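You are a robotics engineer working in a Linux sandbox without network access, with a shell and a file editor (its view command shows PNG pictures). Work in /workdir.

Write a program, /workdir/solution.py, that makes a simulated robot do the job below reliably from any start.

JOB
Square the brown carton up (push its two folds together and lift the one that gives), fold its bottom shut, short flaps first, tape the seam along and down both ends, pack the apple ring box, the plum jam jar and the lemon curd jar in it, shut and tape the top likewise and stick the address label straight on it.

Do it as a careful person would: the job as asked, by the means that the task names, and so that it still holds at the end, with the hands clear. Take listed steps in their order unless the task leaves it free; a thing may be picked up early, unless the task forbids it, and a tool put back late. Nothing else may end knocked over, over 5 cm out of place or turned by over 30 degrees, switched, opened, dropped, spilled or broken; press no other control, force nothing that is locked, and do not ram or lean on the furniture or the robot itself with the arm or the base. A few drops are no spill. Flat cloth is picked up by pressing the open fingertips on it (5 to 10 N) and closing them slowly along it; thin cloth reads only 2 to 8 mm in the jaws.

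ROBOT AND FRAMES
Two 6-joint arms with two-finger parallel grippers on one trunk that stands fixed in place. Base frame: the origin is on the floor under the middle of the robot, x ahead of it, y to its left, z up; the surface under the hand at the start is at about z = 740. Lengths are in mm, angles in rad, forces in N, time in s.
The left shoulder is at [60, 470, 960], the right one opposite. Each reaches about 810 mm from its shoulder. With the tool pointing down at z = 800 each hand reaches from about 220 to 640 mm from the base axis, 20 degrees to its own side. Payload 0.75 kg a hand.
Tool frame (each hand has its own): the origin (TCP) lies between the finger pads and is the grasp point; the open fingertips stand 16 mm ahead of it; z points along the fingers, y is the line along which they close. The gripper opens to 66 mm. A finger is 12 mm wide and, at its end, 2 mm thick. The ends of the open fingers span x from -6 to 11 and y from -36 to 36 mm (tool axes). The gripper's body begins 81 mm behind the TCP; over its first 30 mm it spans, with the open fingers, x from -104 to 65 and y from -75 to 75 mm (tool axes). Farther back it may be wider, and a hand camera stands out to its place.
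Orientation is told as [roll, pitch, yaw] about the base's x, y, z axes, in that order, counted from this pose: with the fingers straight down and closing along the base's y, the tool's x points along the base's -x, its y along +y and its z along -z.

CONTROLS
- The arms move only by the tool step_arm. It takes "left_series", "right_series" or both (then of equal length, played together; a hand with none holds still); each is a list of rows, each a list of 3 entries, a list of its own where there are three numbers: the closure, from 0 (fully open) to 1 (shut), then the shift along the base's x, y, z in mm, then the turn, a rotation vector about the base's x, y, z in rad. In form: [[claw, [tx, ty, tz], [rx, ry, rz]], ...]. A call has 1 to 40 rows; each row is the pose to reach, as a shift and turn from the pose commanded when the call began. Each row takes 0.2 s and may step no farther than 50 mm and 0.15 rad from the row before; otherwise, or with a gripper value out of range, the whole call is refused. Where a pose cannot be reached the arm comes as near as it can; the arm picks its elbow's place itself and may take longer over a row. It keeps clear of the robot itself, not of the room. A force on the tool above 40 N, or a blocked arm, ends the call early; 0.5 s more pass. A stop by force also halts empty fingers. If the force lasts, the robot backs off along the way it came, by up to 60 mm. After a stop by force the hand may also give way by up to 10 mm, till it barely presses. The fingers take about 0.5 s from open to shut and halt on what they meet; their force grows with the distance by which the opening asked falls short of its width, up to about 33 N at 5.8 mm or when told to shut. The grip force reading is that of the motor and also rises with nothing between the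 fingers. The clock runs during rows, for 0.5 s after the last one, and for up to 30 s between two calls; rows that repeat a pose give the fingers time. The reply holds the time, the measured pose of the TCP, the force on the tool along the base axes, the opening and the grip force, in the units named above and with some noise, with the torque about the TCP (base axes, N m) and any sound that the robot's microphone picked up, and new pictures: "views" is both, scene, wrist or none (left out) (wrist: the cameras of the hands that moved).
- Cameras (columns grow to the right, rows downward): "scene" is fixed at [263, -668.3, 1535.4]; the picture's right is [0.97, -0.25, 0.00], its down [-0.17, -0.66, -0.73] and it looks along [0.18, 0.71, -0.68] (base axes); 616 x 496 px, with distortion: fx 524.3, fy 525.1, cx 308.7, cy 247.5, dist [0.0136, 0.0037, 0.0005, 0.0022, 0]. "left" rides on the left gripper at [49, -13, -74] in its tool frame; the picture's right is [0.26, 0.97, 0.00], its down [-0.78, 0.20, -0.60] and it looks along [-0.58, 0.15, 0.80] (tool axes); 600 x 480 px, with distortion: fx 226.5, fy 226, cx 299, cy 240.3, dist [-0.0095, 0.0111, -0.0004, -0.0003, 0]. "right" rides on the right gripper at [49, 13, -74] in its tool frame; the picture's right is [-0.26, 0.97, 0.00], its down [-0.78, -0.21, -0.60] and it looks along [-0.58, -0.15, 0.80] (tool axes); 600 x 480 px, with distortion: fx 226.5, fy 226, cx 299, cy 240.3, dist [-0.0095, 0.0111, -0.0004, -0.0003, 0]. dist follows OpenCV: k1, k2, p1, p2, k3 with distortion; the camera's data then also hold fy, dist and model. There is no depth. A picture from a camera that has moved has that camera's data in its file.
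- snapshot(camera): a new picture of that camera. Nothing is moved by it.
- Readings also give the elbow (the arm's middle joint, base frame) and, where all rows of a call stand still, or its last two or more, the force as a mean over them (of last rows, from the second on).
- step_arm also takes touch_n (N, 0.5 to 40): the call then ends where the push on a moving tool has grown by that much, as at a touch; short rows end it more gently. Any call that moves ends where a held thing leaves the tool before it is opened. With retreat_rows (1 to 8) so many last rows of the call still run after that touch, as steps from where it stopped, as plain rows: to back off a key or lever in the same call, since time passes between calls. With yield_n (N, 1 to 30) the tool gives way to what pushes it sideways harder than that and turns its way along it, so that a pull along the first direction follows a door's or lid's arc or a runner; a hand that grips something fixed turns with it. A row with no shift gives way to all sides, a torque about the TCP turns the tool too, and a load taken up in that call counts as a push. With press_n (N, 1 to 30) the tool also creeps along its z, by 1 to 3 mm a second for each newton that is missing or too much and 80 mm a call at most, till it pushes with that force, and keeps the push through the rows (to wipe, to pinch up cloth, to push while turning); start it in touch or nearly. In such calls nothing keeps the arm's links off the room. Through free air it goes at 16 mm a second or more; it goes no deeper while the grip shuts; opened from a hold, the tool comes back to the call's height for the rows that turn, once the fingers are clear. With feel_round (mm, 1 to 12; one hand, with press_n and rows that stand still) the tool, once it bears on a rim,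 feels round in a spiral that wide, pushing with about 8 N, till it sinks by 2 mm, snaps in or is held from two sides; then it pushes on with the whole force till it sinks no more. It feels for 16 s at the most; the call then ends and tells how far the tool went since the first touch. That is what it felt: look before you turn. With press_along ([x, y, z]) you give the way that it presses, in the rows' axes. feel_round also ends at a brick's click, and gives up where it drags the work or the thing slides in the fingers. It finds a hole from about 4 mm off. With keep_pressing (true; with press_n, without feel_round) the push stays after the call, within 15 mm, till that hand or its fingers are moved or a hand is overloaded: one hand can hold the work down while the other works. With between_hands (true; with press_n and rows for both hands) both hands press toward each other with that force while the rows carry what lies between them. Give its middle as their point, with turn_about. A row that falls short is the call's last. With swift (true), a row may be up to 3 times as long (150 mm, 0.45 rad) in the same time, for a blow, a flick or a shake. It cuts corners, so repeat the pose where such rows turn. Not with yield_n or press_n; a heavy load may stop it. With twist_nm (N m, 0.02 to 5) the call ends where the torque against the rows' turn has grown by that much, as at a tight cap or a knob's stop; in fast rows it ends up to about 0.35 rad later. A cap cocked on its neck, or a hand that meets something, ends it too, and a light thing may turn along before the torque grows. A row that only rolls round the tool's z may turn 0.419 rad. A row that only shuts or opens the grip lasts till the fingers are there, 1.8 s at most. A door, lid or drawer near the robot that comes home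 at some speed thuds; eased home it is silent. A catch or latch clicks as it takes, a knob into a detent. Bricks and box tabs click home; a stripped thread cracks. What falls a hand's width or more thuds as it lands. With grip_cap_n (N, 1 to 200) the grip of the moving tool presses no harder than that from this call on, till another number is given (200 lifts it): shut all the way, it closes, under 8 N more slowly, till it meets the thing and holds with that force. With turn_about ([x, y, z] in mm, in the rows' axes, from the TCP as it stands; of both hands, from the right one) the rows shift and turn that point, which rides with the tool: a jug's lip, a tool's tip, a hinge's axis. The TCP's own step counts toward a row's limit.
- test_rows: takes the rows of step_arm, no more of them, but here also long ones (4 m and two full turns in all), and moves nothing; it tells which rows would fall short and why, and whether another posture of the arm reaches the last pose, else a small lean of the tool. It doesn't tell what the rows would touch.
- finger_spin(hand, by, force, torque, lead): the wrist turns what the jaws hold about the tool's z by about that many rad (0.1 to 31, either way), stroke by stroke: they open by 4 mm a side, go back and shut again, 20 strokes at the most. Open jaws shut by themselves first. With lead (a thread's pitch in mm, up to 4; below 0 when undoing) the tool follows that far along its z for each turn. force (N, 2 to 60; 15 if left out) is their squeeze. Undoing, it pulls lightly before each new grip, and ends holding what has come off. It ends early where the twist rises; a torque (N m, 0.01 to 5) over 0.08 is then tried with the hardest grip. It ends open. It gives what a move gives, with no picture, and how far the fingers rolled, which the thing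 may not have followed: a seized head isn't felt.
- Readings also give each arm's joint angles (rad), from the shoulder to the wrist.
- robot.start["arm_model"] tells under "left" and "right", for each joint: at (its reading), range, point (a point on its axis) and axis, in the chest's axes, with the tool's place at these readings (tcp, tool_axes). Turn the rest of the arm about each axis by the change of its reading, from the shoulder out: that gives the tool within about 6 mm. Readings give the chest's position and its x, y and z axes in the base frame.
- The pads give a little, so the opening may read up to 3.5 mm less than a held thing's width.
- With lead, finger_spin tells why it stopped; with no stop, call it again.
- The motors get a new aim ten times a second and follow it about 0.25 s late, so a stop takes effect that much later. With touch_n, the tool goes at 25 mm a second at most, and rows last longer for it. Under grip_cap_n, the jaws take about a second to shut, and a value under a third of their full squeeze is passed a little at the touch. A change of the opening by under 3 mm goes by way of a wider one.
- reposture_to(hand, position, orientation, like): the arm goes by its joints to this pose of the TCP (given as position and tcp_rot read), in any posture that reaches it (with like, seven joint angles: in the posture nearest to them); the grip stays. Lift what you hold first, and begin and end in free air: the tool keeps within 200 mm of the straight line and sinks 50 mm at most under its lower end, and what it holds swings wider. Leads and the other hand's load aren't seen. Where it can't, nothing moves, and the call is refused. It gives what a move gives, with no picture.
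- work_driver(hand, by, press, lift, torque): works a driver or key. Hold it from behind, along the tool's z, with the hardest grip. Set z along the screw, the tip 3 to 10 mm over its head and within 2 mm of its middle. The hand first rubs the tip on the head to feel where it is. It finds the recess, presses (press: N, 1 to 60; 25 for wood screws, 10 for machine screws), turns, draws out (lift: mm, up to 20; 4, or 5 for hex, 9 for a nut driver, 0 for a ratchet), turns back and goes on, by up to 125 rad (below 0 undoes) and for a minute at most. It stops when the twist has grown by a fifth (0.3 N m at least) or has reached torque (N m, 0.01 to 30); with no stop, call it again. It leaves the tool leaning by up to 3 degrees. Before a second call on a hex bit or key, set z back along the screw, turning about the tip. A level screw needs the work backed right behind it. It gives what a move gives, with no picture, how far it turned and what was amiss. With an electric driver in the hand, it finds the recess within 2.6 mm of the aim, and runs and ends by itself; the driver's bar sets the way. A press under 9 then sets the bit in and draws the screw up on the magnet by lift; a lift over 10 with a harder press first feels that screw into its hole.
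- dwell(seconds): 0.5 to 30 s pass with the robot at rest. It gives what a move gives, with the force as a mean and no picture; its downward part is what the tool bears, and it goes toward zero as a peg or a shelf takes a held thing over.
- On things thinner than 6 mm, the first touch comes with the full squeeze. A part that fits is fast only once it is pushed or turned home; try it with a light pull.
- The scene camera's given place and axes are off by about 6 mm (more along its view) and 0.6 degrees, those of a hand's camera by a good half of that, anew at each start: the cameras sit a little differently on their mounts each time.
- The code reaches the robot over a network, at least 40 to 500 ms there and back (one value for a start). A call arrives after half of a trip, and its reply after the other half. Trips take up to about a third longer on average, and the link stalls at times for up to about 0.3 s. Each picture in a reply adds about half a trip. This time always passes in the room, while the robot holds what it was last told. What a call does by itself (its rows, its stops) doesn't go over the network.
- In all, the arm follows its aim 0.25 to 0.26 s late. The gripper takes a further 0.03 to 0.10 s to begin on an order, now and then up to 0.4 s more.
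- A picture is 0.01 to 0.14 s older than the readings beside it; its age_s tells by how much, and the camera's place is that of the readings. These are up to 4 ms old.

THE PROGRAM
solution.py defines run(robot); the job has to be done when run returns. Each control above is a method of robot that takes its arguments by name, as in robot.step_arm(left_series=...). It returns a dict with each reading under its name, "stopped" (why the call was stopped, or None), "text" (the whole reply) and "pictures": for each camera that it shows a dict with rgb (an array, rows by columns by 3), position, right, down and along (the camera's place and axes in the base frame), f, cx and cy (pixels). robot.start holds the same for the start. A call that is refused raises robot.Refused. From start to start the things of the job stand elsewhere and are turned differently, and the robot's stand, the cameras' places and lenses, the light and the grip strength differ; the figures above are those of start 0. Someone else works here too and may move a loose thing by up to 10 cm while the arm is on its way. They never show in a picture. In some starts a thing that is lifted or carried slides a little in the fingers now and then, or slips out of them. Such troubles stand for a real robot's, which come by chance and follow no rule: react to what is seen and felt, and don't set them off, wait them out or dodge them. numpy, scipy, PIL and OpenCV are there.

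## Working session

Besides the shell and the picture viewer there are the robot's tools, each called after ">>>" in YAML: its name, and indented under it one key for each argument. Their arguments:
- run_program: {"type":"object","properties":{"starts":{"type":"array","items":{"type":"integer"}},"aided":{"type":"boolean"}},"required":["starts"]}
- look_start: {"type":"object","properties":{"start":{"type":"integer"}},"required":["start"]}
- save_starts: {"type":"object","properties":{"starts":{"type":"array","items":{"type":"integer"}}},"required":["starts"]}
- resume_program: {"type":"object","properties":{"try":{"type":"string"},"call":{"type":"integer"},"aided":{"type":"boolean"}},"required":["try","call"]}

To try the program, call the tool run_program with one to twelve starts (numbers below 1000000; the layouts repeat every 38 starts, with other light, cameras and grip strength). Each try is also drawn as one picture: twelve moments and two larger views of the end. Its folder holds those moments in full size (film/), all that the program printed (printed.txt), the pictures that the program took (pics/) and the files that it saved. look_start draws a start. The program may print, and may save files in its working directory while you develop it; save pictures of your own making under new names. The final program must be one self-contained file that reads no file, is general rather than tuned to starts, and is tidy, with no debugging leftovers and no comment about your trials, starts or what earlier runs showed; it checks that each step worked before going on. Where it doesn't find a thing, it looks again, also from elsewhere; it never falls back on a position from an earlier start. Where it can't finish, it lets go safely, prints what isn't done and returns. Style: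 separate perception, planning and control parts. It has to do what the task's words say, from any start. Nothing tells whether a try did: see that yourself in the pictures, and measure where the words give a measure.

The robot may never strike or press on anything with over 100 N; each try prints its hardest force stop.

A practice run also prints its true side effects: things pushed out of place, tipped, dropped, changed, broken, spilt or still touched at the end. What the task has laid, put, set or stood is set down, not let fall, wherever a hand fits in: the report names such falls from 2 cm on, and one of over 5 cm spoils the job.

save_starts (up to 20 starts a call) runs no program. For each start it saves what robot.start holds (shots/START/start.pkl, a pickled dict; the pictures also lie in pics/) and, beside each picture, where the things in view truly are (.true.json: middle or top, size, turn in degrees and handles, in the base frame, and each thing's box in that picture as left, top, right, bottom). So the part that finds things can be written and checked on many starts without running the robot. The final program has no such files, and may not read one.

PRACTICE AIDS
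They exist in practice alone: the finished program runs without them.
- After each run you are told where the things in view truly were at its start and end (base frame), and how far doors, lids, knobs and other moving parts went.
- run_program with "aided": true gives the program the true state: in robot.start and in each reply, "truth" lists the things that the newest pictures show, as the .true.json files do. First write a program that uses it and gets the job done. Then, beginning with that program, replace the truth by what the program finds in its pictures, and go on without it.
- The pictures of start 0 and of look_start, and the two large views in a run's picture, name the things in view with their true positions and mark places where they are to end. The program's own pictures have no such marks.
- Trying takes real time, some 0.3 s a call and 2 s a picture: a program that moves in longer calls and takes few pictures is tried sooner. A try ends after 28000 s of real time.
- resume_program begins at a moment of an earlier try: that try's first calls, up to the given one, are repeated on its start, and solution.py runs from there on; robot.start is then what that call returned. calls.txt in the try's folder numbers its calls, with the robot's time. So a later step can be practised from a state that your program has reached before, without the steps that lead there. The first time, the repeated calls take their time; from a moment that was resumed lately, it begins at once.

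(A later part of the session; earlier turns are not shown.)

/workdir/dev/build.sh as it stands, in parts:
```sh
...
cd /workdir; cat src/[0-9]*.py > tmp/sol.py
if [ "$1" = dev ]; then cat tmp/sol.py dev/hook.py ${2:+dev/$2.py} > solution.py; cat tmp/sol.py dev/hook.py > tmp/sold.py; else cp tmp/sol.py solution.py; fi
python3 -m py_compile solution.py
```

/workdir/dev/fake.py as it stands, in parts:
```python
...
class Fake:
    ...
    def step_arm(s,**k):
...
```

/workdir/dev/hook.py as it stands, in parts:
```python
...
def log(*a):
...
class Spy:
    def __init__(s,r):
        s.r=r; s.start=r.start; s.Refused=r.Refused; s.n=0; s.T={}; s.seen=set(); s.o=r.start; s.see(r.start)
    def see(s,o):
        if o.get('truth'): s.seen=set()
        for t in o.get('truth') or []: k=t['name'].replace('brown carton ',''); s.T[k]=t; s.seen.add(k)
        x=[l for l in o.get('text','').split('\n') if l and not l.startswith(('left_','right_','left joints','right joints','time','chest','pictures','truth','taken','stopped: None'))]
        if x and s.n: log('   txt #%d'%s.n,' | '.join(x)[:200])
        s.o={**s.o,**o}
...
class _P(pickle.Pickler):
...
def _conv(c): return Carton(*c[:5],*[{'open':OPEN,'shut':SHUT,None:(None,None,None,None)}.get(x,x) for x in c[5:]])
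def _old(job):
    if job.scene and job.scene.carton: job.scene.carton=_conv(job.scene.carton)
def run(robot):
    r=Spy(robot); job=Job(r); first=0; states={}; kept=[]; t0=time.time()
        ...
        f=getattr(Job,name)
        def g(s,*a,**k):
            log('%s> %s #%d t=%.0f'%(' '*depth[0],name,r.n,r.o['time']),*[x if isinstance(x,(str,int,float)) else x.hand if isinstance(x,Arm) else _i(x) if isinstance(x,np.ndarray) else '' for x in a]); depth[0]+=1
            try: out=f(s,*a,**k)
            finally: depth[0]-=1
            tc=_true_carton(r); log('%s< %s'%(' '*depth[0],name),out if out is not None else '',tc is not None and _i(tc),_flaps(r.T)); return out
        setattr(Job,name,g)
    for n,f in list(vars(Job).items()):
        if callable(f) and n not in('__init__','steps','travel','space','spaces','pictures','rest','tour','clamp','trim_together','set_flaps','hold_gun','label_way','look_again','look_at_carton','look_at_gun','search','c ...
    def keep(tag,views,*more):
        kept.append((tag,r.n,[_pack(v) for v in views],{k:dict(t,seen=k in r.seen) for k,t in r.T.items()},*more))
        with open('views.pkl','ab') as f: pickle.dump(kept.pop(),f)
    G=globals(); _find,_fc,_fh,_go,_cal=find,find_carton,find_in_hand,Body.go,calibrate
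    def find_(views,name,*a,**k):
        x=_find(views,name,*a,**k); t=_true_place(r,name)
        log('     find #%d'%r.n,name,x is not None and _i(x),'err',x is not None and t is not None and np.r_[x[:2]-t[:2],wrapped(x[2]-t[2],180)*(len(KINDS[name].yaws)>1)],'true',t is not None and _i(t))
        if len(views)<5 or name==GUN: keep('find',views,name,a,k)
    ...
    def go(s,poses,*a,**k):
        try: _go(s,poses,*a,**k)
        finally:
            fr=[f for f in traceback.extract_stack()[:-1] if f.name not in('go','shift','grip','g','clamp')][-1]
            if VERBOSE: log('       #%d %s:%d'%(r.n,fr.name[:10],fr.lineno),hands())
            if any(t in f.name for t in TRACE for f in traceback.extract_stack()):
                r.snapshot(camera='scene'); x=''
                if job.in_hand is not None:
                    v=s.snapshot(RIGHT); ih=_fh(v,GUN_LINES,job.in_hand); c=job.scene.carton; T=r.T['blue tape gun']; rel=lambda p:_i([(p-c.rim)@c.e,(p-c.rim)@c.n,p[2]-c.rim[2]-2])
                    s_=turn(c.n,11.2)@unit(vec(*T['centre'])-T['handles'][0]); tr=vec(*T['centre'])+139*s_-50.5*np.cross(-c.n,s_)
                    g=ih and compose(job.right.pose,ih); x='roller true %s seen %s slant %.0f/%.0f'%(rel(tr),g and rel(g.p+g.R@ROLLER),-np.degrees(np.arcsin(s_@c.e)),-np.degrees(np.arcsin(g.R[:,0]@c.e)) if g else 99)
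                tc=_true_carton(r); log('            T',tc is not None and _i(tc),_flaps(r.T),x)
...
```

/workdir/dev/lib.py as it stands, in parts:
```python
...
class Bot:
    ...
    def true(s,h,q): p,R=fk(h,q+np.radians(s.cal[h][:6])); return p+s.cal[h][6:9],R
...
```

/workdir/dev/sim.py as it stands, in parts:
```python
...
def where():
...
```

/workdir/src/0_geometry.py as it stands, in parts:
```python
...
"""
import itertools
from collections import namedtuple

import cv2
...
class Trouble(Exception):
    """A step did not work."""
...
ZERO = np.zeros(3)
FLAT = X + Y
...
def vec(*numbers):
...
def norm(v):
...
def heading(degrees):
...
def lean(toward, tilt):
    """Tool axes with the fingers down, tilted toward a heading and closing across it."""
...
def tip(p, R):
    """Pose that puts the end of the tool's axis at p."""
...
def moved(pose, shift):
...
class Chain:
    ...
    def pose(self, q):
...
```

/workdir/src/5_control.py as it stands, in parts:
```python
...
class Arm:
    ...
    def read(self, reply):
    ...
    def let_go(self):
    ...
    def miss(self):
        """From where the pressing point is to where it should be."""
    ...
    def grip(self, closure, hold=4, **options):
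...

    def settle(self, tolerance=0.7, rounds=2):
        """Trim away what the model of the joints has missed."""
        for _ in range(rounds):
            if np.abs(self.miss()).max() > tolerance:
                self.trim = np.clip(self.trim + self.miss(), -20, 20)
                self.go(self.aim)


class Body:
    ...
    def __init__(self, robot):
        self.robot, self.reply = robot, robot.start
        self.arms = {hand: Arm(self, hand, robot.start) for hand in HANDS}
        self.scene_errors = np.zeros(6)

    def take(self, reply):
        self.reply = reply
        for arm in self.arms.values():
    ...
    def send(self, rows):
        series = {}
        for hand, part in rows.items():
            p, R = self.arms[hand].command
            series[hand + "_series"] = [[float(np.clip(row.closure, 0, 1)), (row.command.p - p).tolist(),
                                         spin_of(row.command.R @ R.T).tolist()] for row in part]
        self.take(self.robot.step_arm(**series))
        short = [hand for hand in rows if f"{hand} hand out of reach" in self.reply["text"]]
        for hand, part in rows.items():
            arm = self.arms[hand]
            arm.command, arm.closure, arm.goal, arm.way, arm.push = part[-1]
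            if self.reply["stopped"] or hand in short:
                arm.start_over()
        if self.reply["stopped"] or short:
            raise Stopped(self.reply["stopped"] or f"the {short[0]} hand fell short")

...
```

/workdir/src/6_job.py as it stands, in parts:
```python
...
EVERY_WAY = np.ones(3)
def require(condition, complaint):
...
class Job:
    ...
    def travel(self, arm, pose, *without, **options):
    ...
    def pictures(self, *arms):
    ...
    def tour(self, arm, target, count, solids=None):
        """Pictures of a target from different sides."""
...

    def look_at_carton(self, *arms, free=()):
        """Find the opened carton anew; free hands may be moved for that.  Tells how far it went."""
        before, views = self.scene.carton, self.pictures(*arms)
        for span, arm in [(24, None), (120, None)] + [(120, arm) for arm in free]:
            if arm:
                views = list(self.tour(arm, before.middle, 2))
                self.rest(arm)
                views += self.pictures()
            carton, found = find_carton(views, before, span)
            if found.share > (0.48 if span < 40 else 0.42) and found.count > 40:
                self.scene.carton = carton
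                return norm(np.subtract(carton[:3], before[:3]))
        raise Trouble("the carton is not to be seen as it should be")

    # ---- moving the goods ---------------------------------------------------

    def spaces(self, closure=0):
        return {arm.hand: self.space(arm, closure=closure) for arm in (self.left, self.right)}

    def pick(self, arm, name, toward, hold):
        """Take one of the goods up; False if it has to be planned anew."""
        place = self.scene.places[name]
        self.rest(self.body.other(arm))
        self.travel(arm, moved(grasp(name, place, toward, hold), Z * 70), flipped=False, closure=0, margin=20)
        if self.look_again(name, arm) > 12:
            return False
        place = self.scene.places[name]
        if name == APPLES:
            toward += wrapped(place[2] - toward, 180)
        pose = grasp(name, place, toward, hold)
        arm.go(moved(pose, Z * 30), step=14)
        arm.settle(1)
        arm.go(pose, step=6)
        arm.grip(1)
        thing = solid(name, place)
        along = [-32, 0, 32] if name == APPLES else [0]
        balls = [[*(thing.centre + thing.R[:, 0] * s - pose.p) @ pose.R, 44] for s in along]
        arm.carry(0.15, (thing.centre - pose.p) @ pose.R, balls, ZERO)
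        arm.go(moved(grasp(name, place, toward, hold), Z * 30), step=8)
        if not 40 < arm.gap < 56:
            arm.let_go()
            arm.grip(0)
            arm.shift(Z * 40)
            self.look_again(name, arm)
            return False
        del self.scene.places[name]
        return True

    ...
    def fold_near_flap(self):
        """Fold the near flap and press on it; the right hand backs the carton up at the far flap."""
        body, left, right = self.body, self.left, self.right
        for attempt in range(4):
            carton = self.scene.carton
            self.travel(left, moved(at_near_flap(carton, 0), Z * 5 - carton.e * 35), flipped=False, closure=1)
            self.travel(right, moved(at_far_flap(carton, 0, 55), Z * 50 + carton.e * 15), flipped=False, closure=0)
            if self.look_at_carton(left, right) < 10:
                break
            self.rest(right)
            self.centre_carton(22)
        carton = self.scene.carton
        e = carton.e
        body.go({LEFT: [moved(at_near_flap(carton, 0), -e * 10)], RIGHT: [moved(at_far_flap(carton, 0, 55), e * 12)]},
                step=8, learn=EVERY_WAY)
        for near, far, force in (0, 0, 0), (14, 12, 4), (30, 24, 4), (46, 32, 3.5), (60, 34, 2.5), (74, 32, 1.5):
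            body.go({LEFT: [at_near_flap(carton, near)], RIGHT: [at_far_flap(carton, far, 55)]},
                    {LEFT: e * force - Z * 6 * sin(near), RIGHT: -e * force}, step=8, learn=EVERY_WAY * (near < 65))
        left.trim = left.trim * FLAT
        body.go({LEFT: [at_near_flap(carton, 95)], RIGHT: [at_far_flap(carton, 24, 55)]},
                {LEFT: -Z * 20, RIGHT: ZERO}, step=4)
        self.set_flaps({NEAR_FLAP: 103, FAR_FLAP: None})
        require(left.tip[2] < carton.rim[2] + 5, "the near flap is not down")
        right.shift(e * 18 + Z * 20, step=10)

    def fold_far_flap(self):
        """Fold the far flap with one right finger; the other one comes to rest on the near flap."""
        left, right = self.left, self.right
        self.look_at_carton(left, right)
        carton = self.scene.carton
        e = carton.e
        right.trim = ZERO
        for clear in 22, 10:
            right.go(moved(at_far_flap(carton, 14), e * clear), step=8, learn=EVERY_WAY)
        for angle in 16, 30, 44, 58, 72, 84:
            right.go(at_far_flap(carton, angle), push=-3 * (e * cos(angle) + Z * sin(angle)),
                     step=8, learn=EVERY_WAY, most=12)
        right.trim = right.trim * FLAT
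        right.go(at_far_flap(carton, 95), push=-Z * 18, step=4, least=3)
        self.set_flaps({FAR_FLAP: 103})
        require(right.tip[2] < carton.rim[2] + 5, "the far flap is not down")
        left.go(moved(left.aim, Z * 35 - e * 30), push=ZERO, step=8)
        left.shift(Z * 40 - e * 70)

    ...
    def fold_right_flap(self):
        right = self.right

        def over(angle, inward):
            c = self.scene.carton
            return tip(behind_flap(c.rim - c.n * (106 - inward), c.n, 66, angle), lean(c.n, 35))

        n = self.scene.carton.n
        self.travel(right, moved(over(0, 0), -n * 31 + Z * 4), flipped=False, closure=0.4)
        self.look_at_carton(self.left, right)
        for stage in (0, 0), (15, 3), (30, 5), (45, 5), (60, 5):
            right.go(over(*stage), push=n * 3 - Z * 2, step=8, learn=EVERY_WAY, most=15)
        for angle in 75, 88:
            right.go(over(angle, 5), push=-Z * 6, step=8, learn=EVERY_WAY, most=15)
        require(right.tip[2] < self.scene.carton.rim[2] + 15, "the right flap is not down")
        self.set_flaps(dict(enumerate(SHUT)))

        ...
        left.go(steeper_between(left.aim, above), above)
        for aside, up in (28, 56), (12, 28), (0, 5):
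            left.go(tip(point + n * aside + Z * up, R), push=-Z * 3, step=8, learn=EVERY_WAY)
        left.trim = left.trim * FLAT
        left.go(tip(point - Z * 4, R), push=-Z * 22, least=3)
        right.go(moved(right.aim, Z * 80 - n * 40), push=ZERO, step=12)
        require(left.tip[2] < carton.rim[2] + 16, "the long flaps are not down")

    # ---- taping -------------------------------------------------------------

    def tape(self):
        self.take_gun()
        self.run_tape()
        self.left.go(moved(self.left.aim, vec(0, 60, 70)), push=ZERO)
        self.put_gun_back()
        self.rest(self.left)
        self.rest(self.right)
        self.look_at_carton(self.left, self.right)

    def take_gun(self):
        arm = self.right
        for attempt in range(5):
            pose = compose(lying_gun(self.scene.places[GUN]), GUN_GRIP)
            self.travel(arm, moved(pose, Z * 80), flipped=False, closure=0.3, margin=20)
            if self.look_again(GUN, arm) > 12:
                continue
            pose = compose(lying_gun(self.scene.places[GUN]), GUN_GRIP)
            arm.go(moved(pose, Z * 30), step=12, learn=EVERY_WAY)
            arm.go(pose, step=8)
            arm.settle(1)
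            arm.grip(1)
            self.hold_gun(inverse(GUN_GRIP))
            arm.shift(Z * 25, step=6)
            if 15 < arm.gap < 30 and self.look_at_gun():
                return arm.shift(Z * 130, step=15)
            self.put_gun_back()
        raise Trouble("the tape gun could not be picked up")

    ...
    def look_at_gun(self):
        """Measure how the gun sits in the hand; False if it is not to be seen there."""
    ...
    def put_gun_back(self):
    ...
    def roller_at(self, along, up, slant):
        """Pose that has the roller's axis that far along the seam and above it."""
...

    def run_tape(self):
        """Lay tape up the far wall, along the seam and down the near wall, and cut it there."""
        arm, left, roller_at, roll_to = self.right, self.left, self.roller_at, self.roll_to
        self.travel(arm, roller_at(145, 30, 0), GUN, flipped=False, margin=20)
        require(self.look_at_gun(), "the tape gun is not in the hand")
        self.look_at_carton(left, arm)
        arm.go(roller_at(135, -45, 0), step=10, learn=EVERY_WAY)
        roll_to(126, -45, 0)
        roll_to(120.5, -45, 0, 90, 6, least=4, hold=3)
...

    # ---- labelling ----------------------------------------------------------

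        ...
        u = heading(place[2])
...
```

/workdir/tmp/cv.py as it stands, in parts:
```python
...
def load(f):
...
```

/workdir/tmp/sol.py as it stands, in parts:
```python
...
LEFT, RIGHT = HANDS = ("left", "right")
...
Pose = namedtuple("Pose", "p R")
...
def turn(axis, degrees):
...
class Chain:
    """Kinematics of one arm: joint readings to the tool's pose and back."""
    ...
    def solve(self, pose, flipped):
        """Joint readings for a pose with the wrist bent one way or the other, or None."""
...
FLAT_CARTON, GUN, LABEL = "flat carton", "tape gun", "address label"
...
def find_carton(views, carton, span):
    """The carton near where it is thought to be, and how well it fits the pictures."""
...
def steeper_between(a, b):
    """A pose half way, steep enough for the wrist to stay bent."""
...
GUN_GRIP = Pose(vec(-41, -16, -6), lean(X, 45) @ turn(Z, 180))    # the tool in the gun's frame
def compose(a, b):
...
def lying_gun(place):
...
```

View /workdir/tmp/a.png

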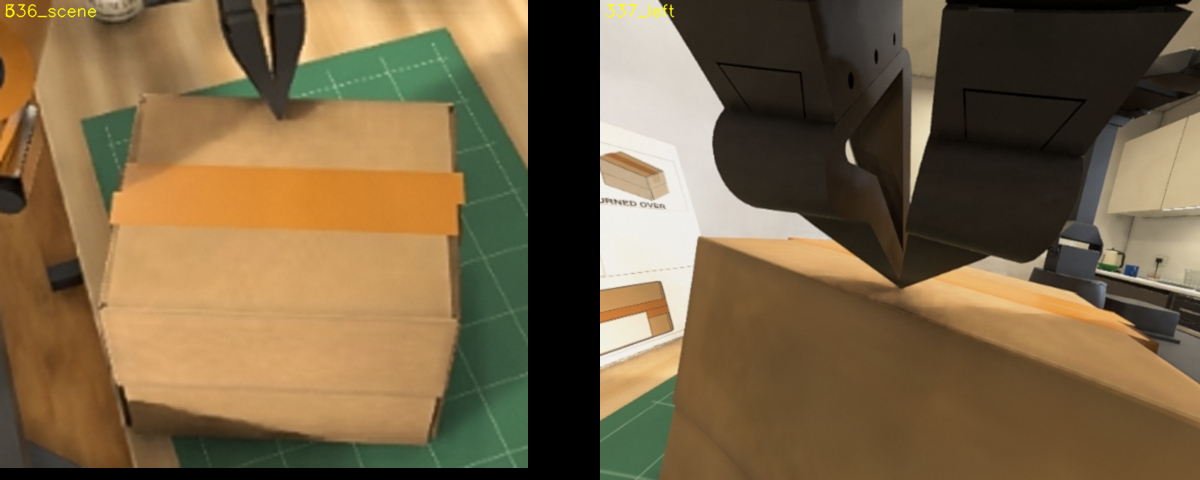

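```bash
cd /workdir; tail -5 runs/060_start10/calls.txt | cut -c1-300; cat dev/sim.py | head -70; cat > tmp/t2.py <<'E'
from cv import *
import json,glob
ch=Chain(RIGHT)
for L in range(38):
    s=pickle.load(open(f'/workdir/shots/{L}/start.pkl','rb'))
    T={}
    for f in glob.glob(f'/workdir/shots/{L}/pics/*.true.json'):
        for t in (lambda j:j if isinstance(j,list) else j.get('things',j))(json.load(open(f))): T[t['name']]=t
    t=T.get('blue tape gun')
    if not t: print(L,'-'); continue
    o=[]
    for droop in(0,7,-7):
        g=Pose(GUN_GRIP.p,turn(Y,droop)@GUN_GRIP.R)
        q=ch.solve(compose(lying_gun((*t['centre'][:2],t['yaw'])),g),False); o.append(None if q is None else round(np.degrees(q[4])))
    print(L,t['centre'][:2],t['yaw'],o,end=' | ')
E
cd tmp; python3 t2.py
```

```text
314 563.8 s step_arm
315 565.7 s step_arm
316 566.0 s snapshot
317 566.4 s snapshot
318 566.8 s snapshot
"""offline kinematic dry run of the whole job over layouts: python3 dev/sim.py [layouts] ; V=1 verbose"""
import sys,os,traceback; sys.path.insert(0,'/workdir/tmp')
import sol as S, pickle, numpy as np, time
from sol import *
np.set_printoptions(precision=0,suppress=True,linewidth=200)
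W=pickle.load(open('/workdir/data/layouts.pkl','rb')); VERB=int(os.environ.get('V',0))
class Robot:
    class Refused(Exception): pass
    def reposture_to(s,**k): s.jumps+=1; raise s.Refused()
def where():
    return '/'.join('%s:%d'%(f.name,f.lineno) for f in traceback.extract_stack() if f.filename.endswith('sol.py') and f.lineno>JOB0)[-60:]
JOB0=[i for i,l in enumerate(open('/workdir/tmp/sol.py')) if l.startswith('class Job')][0]
def dry(n,jit=0):
    T,m=W[n]; r=Robot(); r.jumps=0; r.start=pickle.load(open(f'/workdir/shots/{n}/start.pkl','rb')); j=Job(r); b=j.body; clock=[0,0]; low={}; notes=[]; rng=np.random.default_rng(jit)
    def send(rows):
        k=len(next(iter(rows.values()))); clock[0]+=.2*k+.8; Q={h:np.array([x.goal for x in rows[h]]) if h in rows else np.tile(a.goal,(k,1)) for h,a in b.arms.items()}
        B={h:a.chain.balls(Q[h],a.shape(rows[h][-1].closure if h in rows else None)) for h,a in b.arms.items()}
        d=(np.linalg.norm(B[LEFT][0][:,:,None]-B[RIGHT][0][:,None],axis=3)-B[LEFT][1][:,None]-B[RIGHT][1]).min(); D={'arms':d}
        for h in rows:
            a=b.arms[h]; P,rad=B[h]; keep=np.r_[np.ones(10,bool),a.shape()[:,2]<-20] ; keep[28:]=False
            D[h[0]+'-plat']=Space(a.chain,a.shape(),[]).clearance(Q[h]).min()-8
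            if j.scene:
                D[h[0]+'-leaf']=(distances(P,j.scene.furniture[2])-rad).min()
                D[h[0]+'-table']=(distances(P,j.scene.furniture[0])-rad)[:,keep].min()
                for nm,pl in j.scene.places.items():
                    if nm!=FLAT_CARTON and not(nm==GUN and (j.in_hand or 'gun' in where())) and not(nm in GOODS and 'pick' in where()) and not (nm==LABEL and 'label' in where()): D[h[0]+'-'+nm[:5]]=min((distances(P,x)-rad).min() for x in (gun_parts(pl) if nm==GUN else [solid(nm,pl)]))
                c=j.scene.carton
                if c and c.rolls and 'fold' not in where() and 'put_in' not in where(): D[h[0]+'-cart']=(distances(P,c.solid)-rad)[:,keep].min()
            if 'travel' not in where(): D[h[0]+'-room']=min(min(a.chain.room(q),abs(q[4])-.17) for q in Q[h])*100-1
            a.command,a.closure,a.goal,a.way,a.push=rows[h][-1]; a.q=a.goal; a.gap=66*(1-a.closure)
            if a.closure==1 and ('pick' in where() or len(a.held)): a.gap=48 if j.in_hand is None else 22
        if VERB>1: print(where(),{k:round(v) for k,v in D.items() if v<20},*[np.degrees(Q[h][-1]) for h in rows])
        for k,v in D.items():
            if v<3 and v<low.get(k,(99,))[0]: low[k]=(v,where().split('/')[-1])
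    b.send=send
    def req(c,t):
        if 'no free' in t or 'reach' in t or 'cannot' in t or 'no room' in t: REQ(c,t)
    S.require=req
    lf=j.lift_fold
    def survey():
        R_=np.random.default_rng(n+100*jit)
        j.scene=sc=Scene(level(T.get('mat',m),0))
        for nm in GOODS+(LABEL,): sc.places[nm]=vec(*T[nm]['centre'][:2],wrapped(T[nm]['yaw']+90*(nm==LABEL),180))
        g=T.get('blue tape gun',dict(centre=[m[0]+R_.uniform(0,75),m[1]-R_.uniform(305,350)],yaw=R_.uniform(-5,23))); sc.places[GUN]=vec(*g['centre'][:2],g['yaw'])
        c=T.get('brown carton',dict(centre=[m[0]-10,m[1]+70,0],yaw=-100)); sc.places[FLAT_CARTON]=vec(*(vec(*c['centre'])+heading(c['yaw'])*80)[:2],c['yaw'])
        j.rest(j.right); j.rest(j.left)
    j.survey=survey
    def look(*a,**k): clock[1]+=2; return 0
    def lookc(*a,**k):
        clock[1]+=3; c=j.scene.carton
        if jit and 'centre' in where() and 'reach' not in where() and norm(c[:3]-j.scene.spot(c.rolls))<1: d=rng.uniform(-1,1,3)*(16,16,5); j.scene.carton=c._replace(x=c.x+d[0],y=c.y+d[1],yaw=c.yaw+d[2])
        return 0
    j.look_again=look; j.look_at_carton=lookc; j.look_at_gun=lambda:True
    for nm in('move','slide_flat_carton'):
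        def wrap(f,nm=nm):
            def g(*a):
                p=dict(j.scene.places); f(*a); k=a[0] if nm=='move' else FLAT_CARTON; notes.append('%s%s>%s%s'%(k[:4],p[k],j.scene.places[k],a[1][0][0]+str(HOLDS.index(a[1][1])) if nm=='move' else ''))
            return g
        setattr(j,nm,wrap(getattr(j,nm)))
    t0=time.time(); res='ok'
    for what,step in j.steps():
        if VERB: print('==',what,int(clock[0]))
        try: step()
        except Trouble as e: res='FAIL %s: %s @%s'%(what,e,'/'.join('%s:%d'%(f.name,f.lineno) for f in traceback.extract_tb(e.__traceback__) if f.lineno>JOB0)); break
    print(n,res,'t=%d pics=%d jumps=%d cpu=%d'%(*clock,r.jumps,time.time()-t0),' '.join('%s:%d@%s'%(k,*v) for k,v in low.items()),*(notes if os.environ.get('N') else ()),flush=True)
REQ=S.require
for n in list(map(int,sys.argv[1:])) or range(38): dry(n,int(os.environ.get('J',0)))
0 -
1 -
2 -
3 -
4 -
5 -
6 -
7 -
8 [453.0, -519.0] 17.0 [37, 28, 48] | 9 -
10 -
11 -
12 -
13 -
14 -
15 -
16 -
17 -
18 -
19 -
20 -
21 -
22 -
23 -
24 -
25 -
26 -
27 -
28 -
29 -
30 -
31 -
32 -
33 -
34 -
35 -
36 -
37 -
```

```bash
cd /workdir; cat > tmp/t2.py <<'E'
from cv import *
ch=Chain(RIGHT); W=pickle.load(open('/workdir/data/layouts.pkl','rb'))
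for L in range(38):
    t=W[L][0].get('blue tape gun')
    if not t: print(L,'-',end=' | '); continue
    o=[]
    for droop in(0,7,-7):
        g=Pose(GUN_GRIP.p,turn(Y,droop)@GUN_GRIP.R)
        q=ch.solve(compose(lying_gun((*t['centre'][:2],t['yaw'])),g),False); o.append(None if q is None else round(np.degrees(q[4])))
    print(L,_ if 0 else [int(x) for x in t['centre'][:2]],int(t['yaw']),o,end=' | ')
E
cd tmp; python3 t2.py; cat ../runs/060_start10/pics/337_right.json | cut -c1-600
```

```text
0 [487, -477] 19 [34, 24, 45] | 1 [459, -487] -1 [39, 25, 53] | 2 - | 3 - | 4 - | 5 - | 6 [487, -579] 1 [32, 21, 44] | 7 [539, -616] 5 [28, 20, 37] | 8 [453, -519] 17 [37, 28, 48] | 9 - | 10 - | 11 - | 12 - | 13 - | 14 - | 15 - | 16 - | 17 - | 18 - | 19 - | 20 [416, -528] 23 [41, 32, 50] | 21 [454, -507] -1 [39, 26, 53] | 22 - | 23 [551, -608] 10 [29, 23, 37] | 24 - | 25 - | 26 - | 27 - | 28 - | 29 - | 30 - | 31 - | 32 - | 33 - | 34 [496, -482] 15 [33, 22, 44] | 35 - | 36 - | 37 - | {"position": [390.9, -472.0, 868.3], "right": [0.0124, -0.9785, -0.2057], "down": [-0.9771, 0.0318, -0.2103], "along": [0.2123, 0.2036, -0.9558], "f": 226.5, "cx": 299.0, "cy": 240.3, "fy": 226.0, "dist": [-0.0095, 0.0111, -0.0004, -0.0003, 0], "model": "radial", "age_s": 0.043}
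```

```bash
cd /workdir; python3 - <<'E'
j=open('src/6_job.py').read()
a=j.index('    def look_at_carton('); b=j.index('    # ---- moving the goods')
j=j[:a]+'''    def look_at_carton(self, *arms, free=(), held=False):
        """Find the opened carton anew and tell how far it went; free hands may be moved for that.

        A carton that a hand holds cannot have gone far, so it keeps its place if it is hard to see.
        """
        before, views, best = self.scene.carton, self.pictures(*arms), (0, None)
        for span, arm in [(24, None), (45 if held else 120, None)] + [(120, arm) for arm in free]:
            if arm:
                views = list(self.tour(arm, before.middle, 2))
                self.rest(arm)
                views += self.pictures()
            carton, found = find_carton(views, before, span)
            best = max(best, (found.share * (found.count > 40), carton), key=lambda option: option[0])
            if best[0] > (0.5 if span < 40 else 0.46):
                break
        if best[0] > 0.41:
            self.scene.carton = best[1]
        else:
            require(held, "the carton is not to be seen as it should be")
        return norm(np.subtract(self.scene.carton[:3], before[:3]))

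'''+j[b:]
a=j.index('    def fold_far_flap'); b=j.index('    # ---- taping')
j=j[:a]+j[a:b].replace('look_at_carton(left, right)','look_at_carton(left, right, held=True)').replace('look_at_carton(self.left, right)','look_at_carton(self.left, right, held=True)')+j[b:]
a=j.index('    def tape(self):'); b=j.index('    def take_gun')
j=j[:a]+'''    def tape(self):
        self.take_gun()
        for attempt in range(3):
            if self.run_tape(attempt == 0):
                break
        else:
            raise Trouble("the tape does not run unbroken from end to end")
        self.left.go(moved(self.left.aim, vec(0, 60, 70)), push=ZERO)
        self.put_gun_back()
        self.rest(self.left)
        self.rest(self.right)
        self.look_at_carton(self.left, self.right)

'''+j[b:]
j=j.replace('''        arm.let_go()
        arm.go(pose, step=5)
        arm.grip(0.3)
''','''        arm.lower(pose)
        arm.grip(0.3)
''')
a=j.index('    def run_tape('); b=j.index('    # ---- labelling')
j=j[:a]+'''    def roll_along(self, start, end, facing, force):
        """Roll from one place (along, up, slant) to another; tells how many lengths of tape were heard.

        The roller halts every few millimetres, since tape sticks badly under one that keeps moving.
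        """
        heard = len(self.body.sounds)
        for place in np.linspace(start, end, 2 + int(norm(np.subtract(end, start)[:2]) / 6.5))[1:]:
            self.roll_to(*place, facing, force, 2)
        return self.body.sounds[heard:].count("rip")

    def step_aside(self):
        """Move the left fingertips from the seam to the left flap's crease."""
        left, carton = self.left, self.scene.carton
        aside = tip(carton.rim + carton.n * 62 - carton.e * 10 + Z * 2, lean(heading(carton.yaw - 75), 50))
        left.go(moved(left.aim, Z * 30), push=ZERO, least=2)
        left.trim = ZERO
        left.go(steeper_between(left.aim, moved(aside, Z * 35)), moved(aside, Z * 35), closure=1, step=15, learn=FLAT)
        left.go(aside, push=-Z * 22, step=8)

    def run_tape(self, left_on_seam):
        """Lay tape up the far wall, along the seam and down the near wall; True if it went on in one piece."""
        arm, sounds, roll_to, roll_along = self.right, self.body.sounds, self.roll_to, self.roll_along
        self.travel(arm, self.roller_at(145, 30, 0), GUN, flipped=False, margin=20)
        require(self.look_at_gun(), "the tape gun is not in the hand")
        self.look_at_carton(self.left, arm, held=True)
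        arm.go(self.roller_at(135, -50, 0), step=10, learn=EVERY_WAY)
        roll_to(126, -50, 0)
        sounds.clear()
        roll_to(120.5, -50, 0, 90, 6, least=4, hold=3)
        up_far_wall = roll_along((120.5, -50, 0), (120.5, -4, 0), 90, 6)
        roll_to(121, 8, 0, 90, 1, 2, least=3)
        roll_to(118, 24, -2, least=3)
        require(self.look_at_gun(), "the tape gun is not in the hand")
        roll_to(98, 22, -4, least=3)
        roll_to(98, 12, -4, 0, 12, least=3)
        roll_along((98, 12, -4), (56, 12, -6), 0, 13)
        if left_on_seam:
            require("rip" in sounds, "the tape does not stick")
            self.step_aside()
        roll_along((56, 12, -6), (-94, 12, -10), 0, 12)
        roll_to(-108, 13, -22, 0, 5, 2, least=3)
        roll_to(-130, 10, -42, least=3)
        roll_to(-132, -10, -58, least=3)
        require(self.look_at_gun(), "the tape gun is not in the hand")
        roll_to(-120.5, -10, -58, -90, 6, 2, least=4)
        down_near_wall = roll_along((-120.5, -10, -58), (-120.5, -56, -59), -90, 6)
        whole = "snap" not in sounds
        for stage in (-120.5, -56, -50), (-120.5, -56, -44), (-121.5, -56, -38):
            if "snap" not in sounds:
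                roll_to(*stage, -90, 6)
        roll_to(-145, -56, -46)
        arm.go(self.roller_at(-150, 50, -46), step=10)
        return whole and (min(up_far_wall, down_near_wall) > 0 or not left_on_seam)

'''+j[b:]
open('src/6_job.py','w').write(j)
c=open('src/5_control.py').read()
c=c.replace('''    def settle(self''','''    def lower(self, pose):
        """Let a load down onto what is under a pose, in small steps until it is borne."""
        self.go(moved(pose, Z * 10), step=5)
        height, force = self.miss()[2], self.force[2]
        try:
            for rest in range(7, -9, -3):
                self.go(moved(pose, Z * rest))
                if height - self.miss()[2] > 3 or self.force[2] - force > 8:
                    break
        except Stopped:
            if self.pose.p[2] > pose.p[2] + 15:
                raise
        self.let_go()

    def settle(self''')
c=c.replace('''        self.scene_errors = np.zeros(6)

''','''        self.scene_errors = np.zeros(6)
        self.sounds = []

''')
c=c.replace('''        self.take(self.robot.step_arm(**series))
''','''        self.take(self.robot.step_arm(**series))
        for heard in re.findall(r"heard: (.*)", self.reply["text"]):
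            self.sounds += re.findall(r"\\w+", heard)
''')
open('src/5_control.py','w').write(c)
g=open('src/0_geometry.py').read().replace('import itertools\n','import itertools\nimport re\n'); open('src/0_geometry.py','w').write(g)
h=open('dev/hook.py').read()
h=h.replace("def _old(job):\n","def _old(job):\n    job.body.__dict__.setdefault('sounds',[])\n")
h=h.replace("if VERBOSE: log(","if VERBOSE and 'roll_along' not in [f.name for f in traceback.extract_stack()]: log(")
h=h.replace("        if x and s.n: log(","        if x==['heard: rip']: s.rips=getattr(s,'rips',0)+1; x=[]\n        if x and s.n: log(")
h=h.replace("s.r=r; s.start","s.rips=0; s.r=r; s.start")
h=h.replace(",'roll_along')",")")
open('dev/hook.py','w').write(h)
s=open('dev/sim.py').read()
s=s.replace("        if VERB>1:","        if 'roll_along' in where() or 'roll_to' in where(): b.sounds.append('rip')\n        if VERB>1:")
open('dev/sim.py','w').write(s)
E
echo 'STOP=99' > dev/x3.py; dev/build.sh dev x3; V=1 python3 dev/sim.py 10 | cut -c1-900
```

```text
== find the things 0
== make room for the carton 11
== square the carton up 11
== stand the carton bottom up 58
== fold the bottom shut 109
== tape the bottom 216
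== lay the carton down 398
== stand the carton upright 451
== pack the goods 492
== fold the top shut 721
== tape the top 858
== stick the label on 1040
10 ok t=1134 pics=141 jumps=10 cpu=25 r-leaf:-11@put_gun_back:2092 r-plat:-4@travel:1517 r-cart:-14@clamp:1832 l-cart:-29@clamp:1832 l-room:-1@hand_over:2032
```

```bash
cd /workdir; ls; wc -l src/*.py; cat dev/x3.py; cat dev/build.sh; ls runs | tail -5
```

```text
__pycache__
data
dev
pics
runs
shots
solution.py
src
start0
tmp
   215 src/0_geometry.py
   252 src/1_view.py
   318 src/2_things.py
    86 src/3_route.py
   315 src/4_plan.py
   290 src/5_control.py
   777 src/6_job.py
  2253 total
STOP=99
#!/bin/bash
# build.sh            -> final solution.py
# build.sh dev [exp]  -> with harness (and an experiment that overrides run)
cd /workdir; cat src/[0-9]*.py > tmp/sol.py
if [ "$1" = dev ]; then cat tmp/sol.py dev/hook.py ${2:+dev/$2.py} > solution.py; cat tmp/sol.py dev/hook.py > tmp/sold.py; else cp tmp/sol.py solution.py; fi
python3 -m py_compile solution.py
058_start2
058_start33
059_start10
060_start10
061_start10
```

>>> resume_program:
  try: "060_start10"
  call: 206
  aided: true

```text
start 10: the program ran to its end; ended at 1299 s after 427 calls; force stops 0; side effects: none; picture: runs/062_start10/film.png
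truly, at the start (base frame, mm): brown carton middle [379.0, -35.0, 744.0], turned -100.0 degrees; apple ring box middle [358.0, 375.0, 771.0], turned -63.0 degrees; brown carton inside top [338.0, -28.0, 825.0], turned -100.0 degrees; plum jam jar middle [333.0, 234.0, 775.0], turned -9.0 degrees; lemon curd jar middle [422.0, 258.0, 775.0], turned 123.0 degrees; address label middle [595.0, 229.0, 815.0], turned -103.0 degrees; brown carton left wall middle [384.0, -10.0, 750.0], turned to 2.0 degrees (shut 90.0, open 0.0); brown carton left bottom flap middle [300.0, 4.0, 750.0], turned to 0.0 degrees (shut 90.0, open 0.0); brown carton front bottom flap middle [292.0, -21.0, 744.0], turned to 0.0 degrees (shut 90.0, open 0.0); brown carton back wall middle [353.0, -193.0, 753.0], turned to 178.0 degrees (shut 90.0, open 0.0); brown carton left top flap middle [467.0, -25.0, 750.0], turned to 0.0 degrees (shut 90.0, open 0.0); brown carton back bottom flap middle [265.0, -178.0, 753.0], turned to 0.0 degrees (shut 90.0, open 0.0); brown carton front top flap middle [467.0, -50.0, 744.0], turned to 0.0 degrees (shut 90.0, open 0.0); brown carton right wall middle [349.0, -218.0, 747.0], turned to 2.0 degrees (shut 90.0, open 0.0); brown carton right bottom flap middle [265.0, -204.0, 747.0], turned to -0.0 degrees (shut 90.0, open 0.0); brown carton back top flap middle [441.0, -208.0, 753.0], turned to 0.0 degrees (shut 90.0, open 0.0)
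truly, at the end (base frame, mm): brown carton middle [395.0, -62.0, 792.0], turned 0.0 degrees; apple ring box middle [358.0, 375.0, 771.0], turned -63.0 degrees; plum jam jar middle [438.0, -109.0, 785.0], turned -25.0 degrees; lemon curd jar middle [305.0, 63.0, 777.0], turned 104.0 degrees; address label middle [595.0, 229.0, 815.0], turned -103.0 degrees; brown carton front top flap middle [395.0, -61.0, 881.0], turned to -0.2 degrees (shut 90.0, open 0.0); brown carton left top flap middle [291.0, -143.0, 878.0], turned to 0.1 degrees (shut 90.0, open 0.0); brown carton left wall middle [291.0, -143.0, 793.0], turned to 87.9 degrees (shut 90.0, open 0.0); brown carton front bottom flap middle [395.0, -103.0, 744.0], turned to 90.0 degrees (shut 90.0, open 0.0); brown carton left bottom flap middle [331.0, -142.0, 748.0], turned to 89.8 degrees (shut 90.0, open 0.0); brown carton right top flap middle [504.0, -142.0, 878.0], turned to 0.1 degrees (shut 90.0, open 0.0); brown carton right bottom flap middle [464.0, -145.0, 748.0], turned to 89.7 degrees (shut 90.0, open 0.0); brown carton right wall middle [504.0, -143.0, 793.0], turned to 87.9 degrees (shut 90.0, open 0.0); brown carton back top flap middle [400.0, -224.0, 882.0], turned to 0.8 degrees (shut 90.0, open 0.0); brown carton back wall middle [400.0, -225.0, 793.0], turned to 92.1 degrees (shut 90.0, open 0.0); label feeder middle [620.0, 223.0, 777.0], turned -103.0 degrees
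truly, parts that move: brown carton left wall turns from 90 (shut) to 0 (open) degrees: 2 at the start, 2 to 88 on the way, 87.9 at the end; brown carton left bottom flap turns from 90 (shut) to 0 (open) degrees: 0 at the start, 0 to 90 on the way, 89.8 at the end; brown carton front bottom flap turns from 90 (shut) to 0 (open) degrees: 0 at the start, 0 to 90.3 on the way, 90 at the end; brown carton back wall turns from 90 (shut) to 0 (open) degrees: 178 at the start, 92 to 178 on the way, 92.1 at the end; brown carton left top flap turns from 90 (shut) to 0 (open) degrees: 0 at the start, 0 to 0.1 on the way, 0.1 at the end; brown carton back bottom flap turns from 90 (shut) to 0 (open) degrees: 0 at the start, 0 to 90.3 on the way, 89.4 at the end; brown carton front top flap turns from 90 (shut) to 0 (open) degrees: 0 at the start, -0.6 to 0 on the way, -0.2 at the end; brown carton right wall turns from 90 (shut) to 0 (open) degrees: 2 at the start, 2 to 88 on the way, 87.9 at the end
FAIL 8 #630 the goods could not be picked up pack_goods:1698
```

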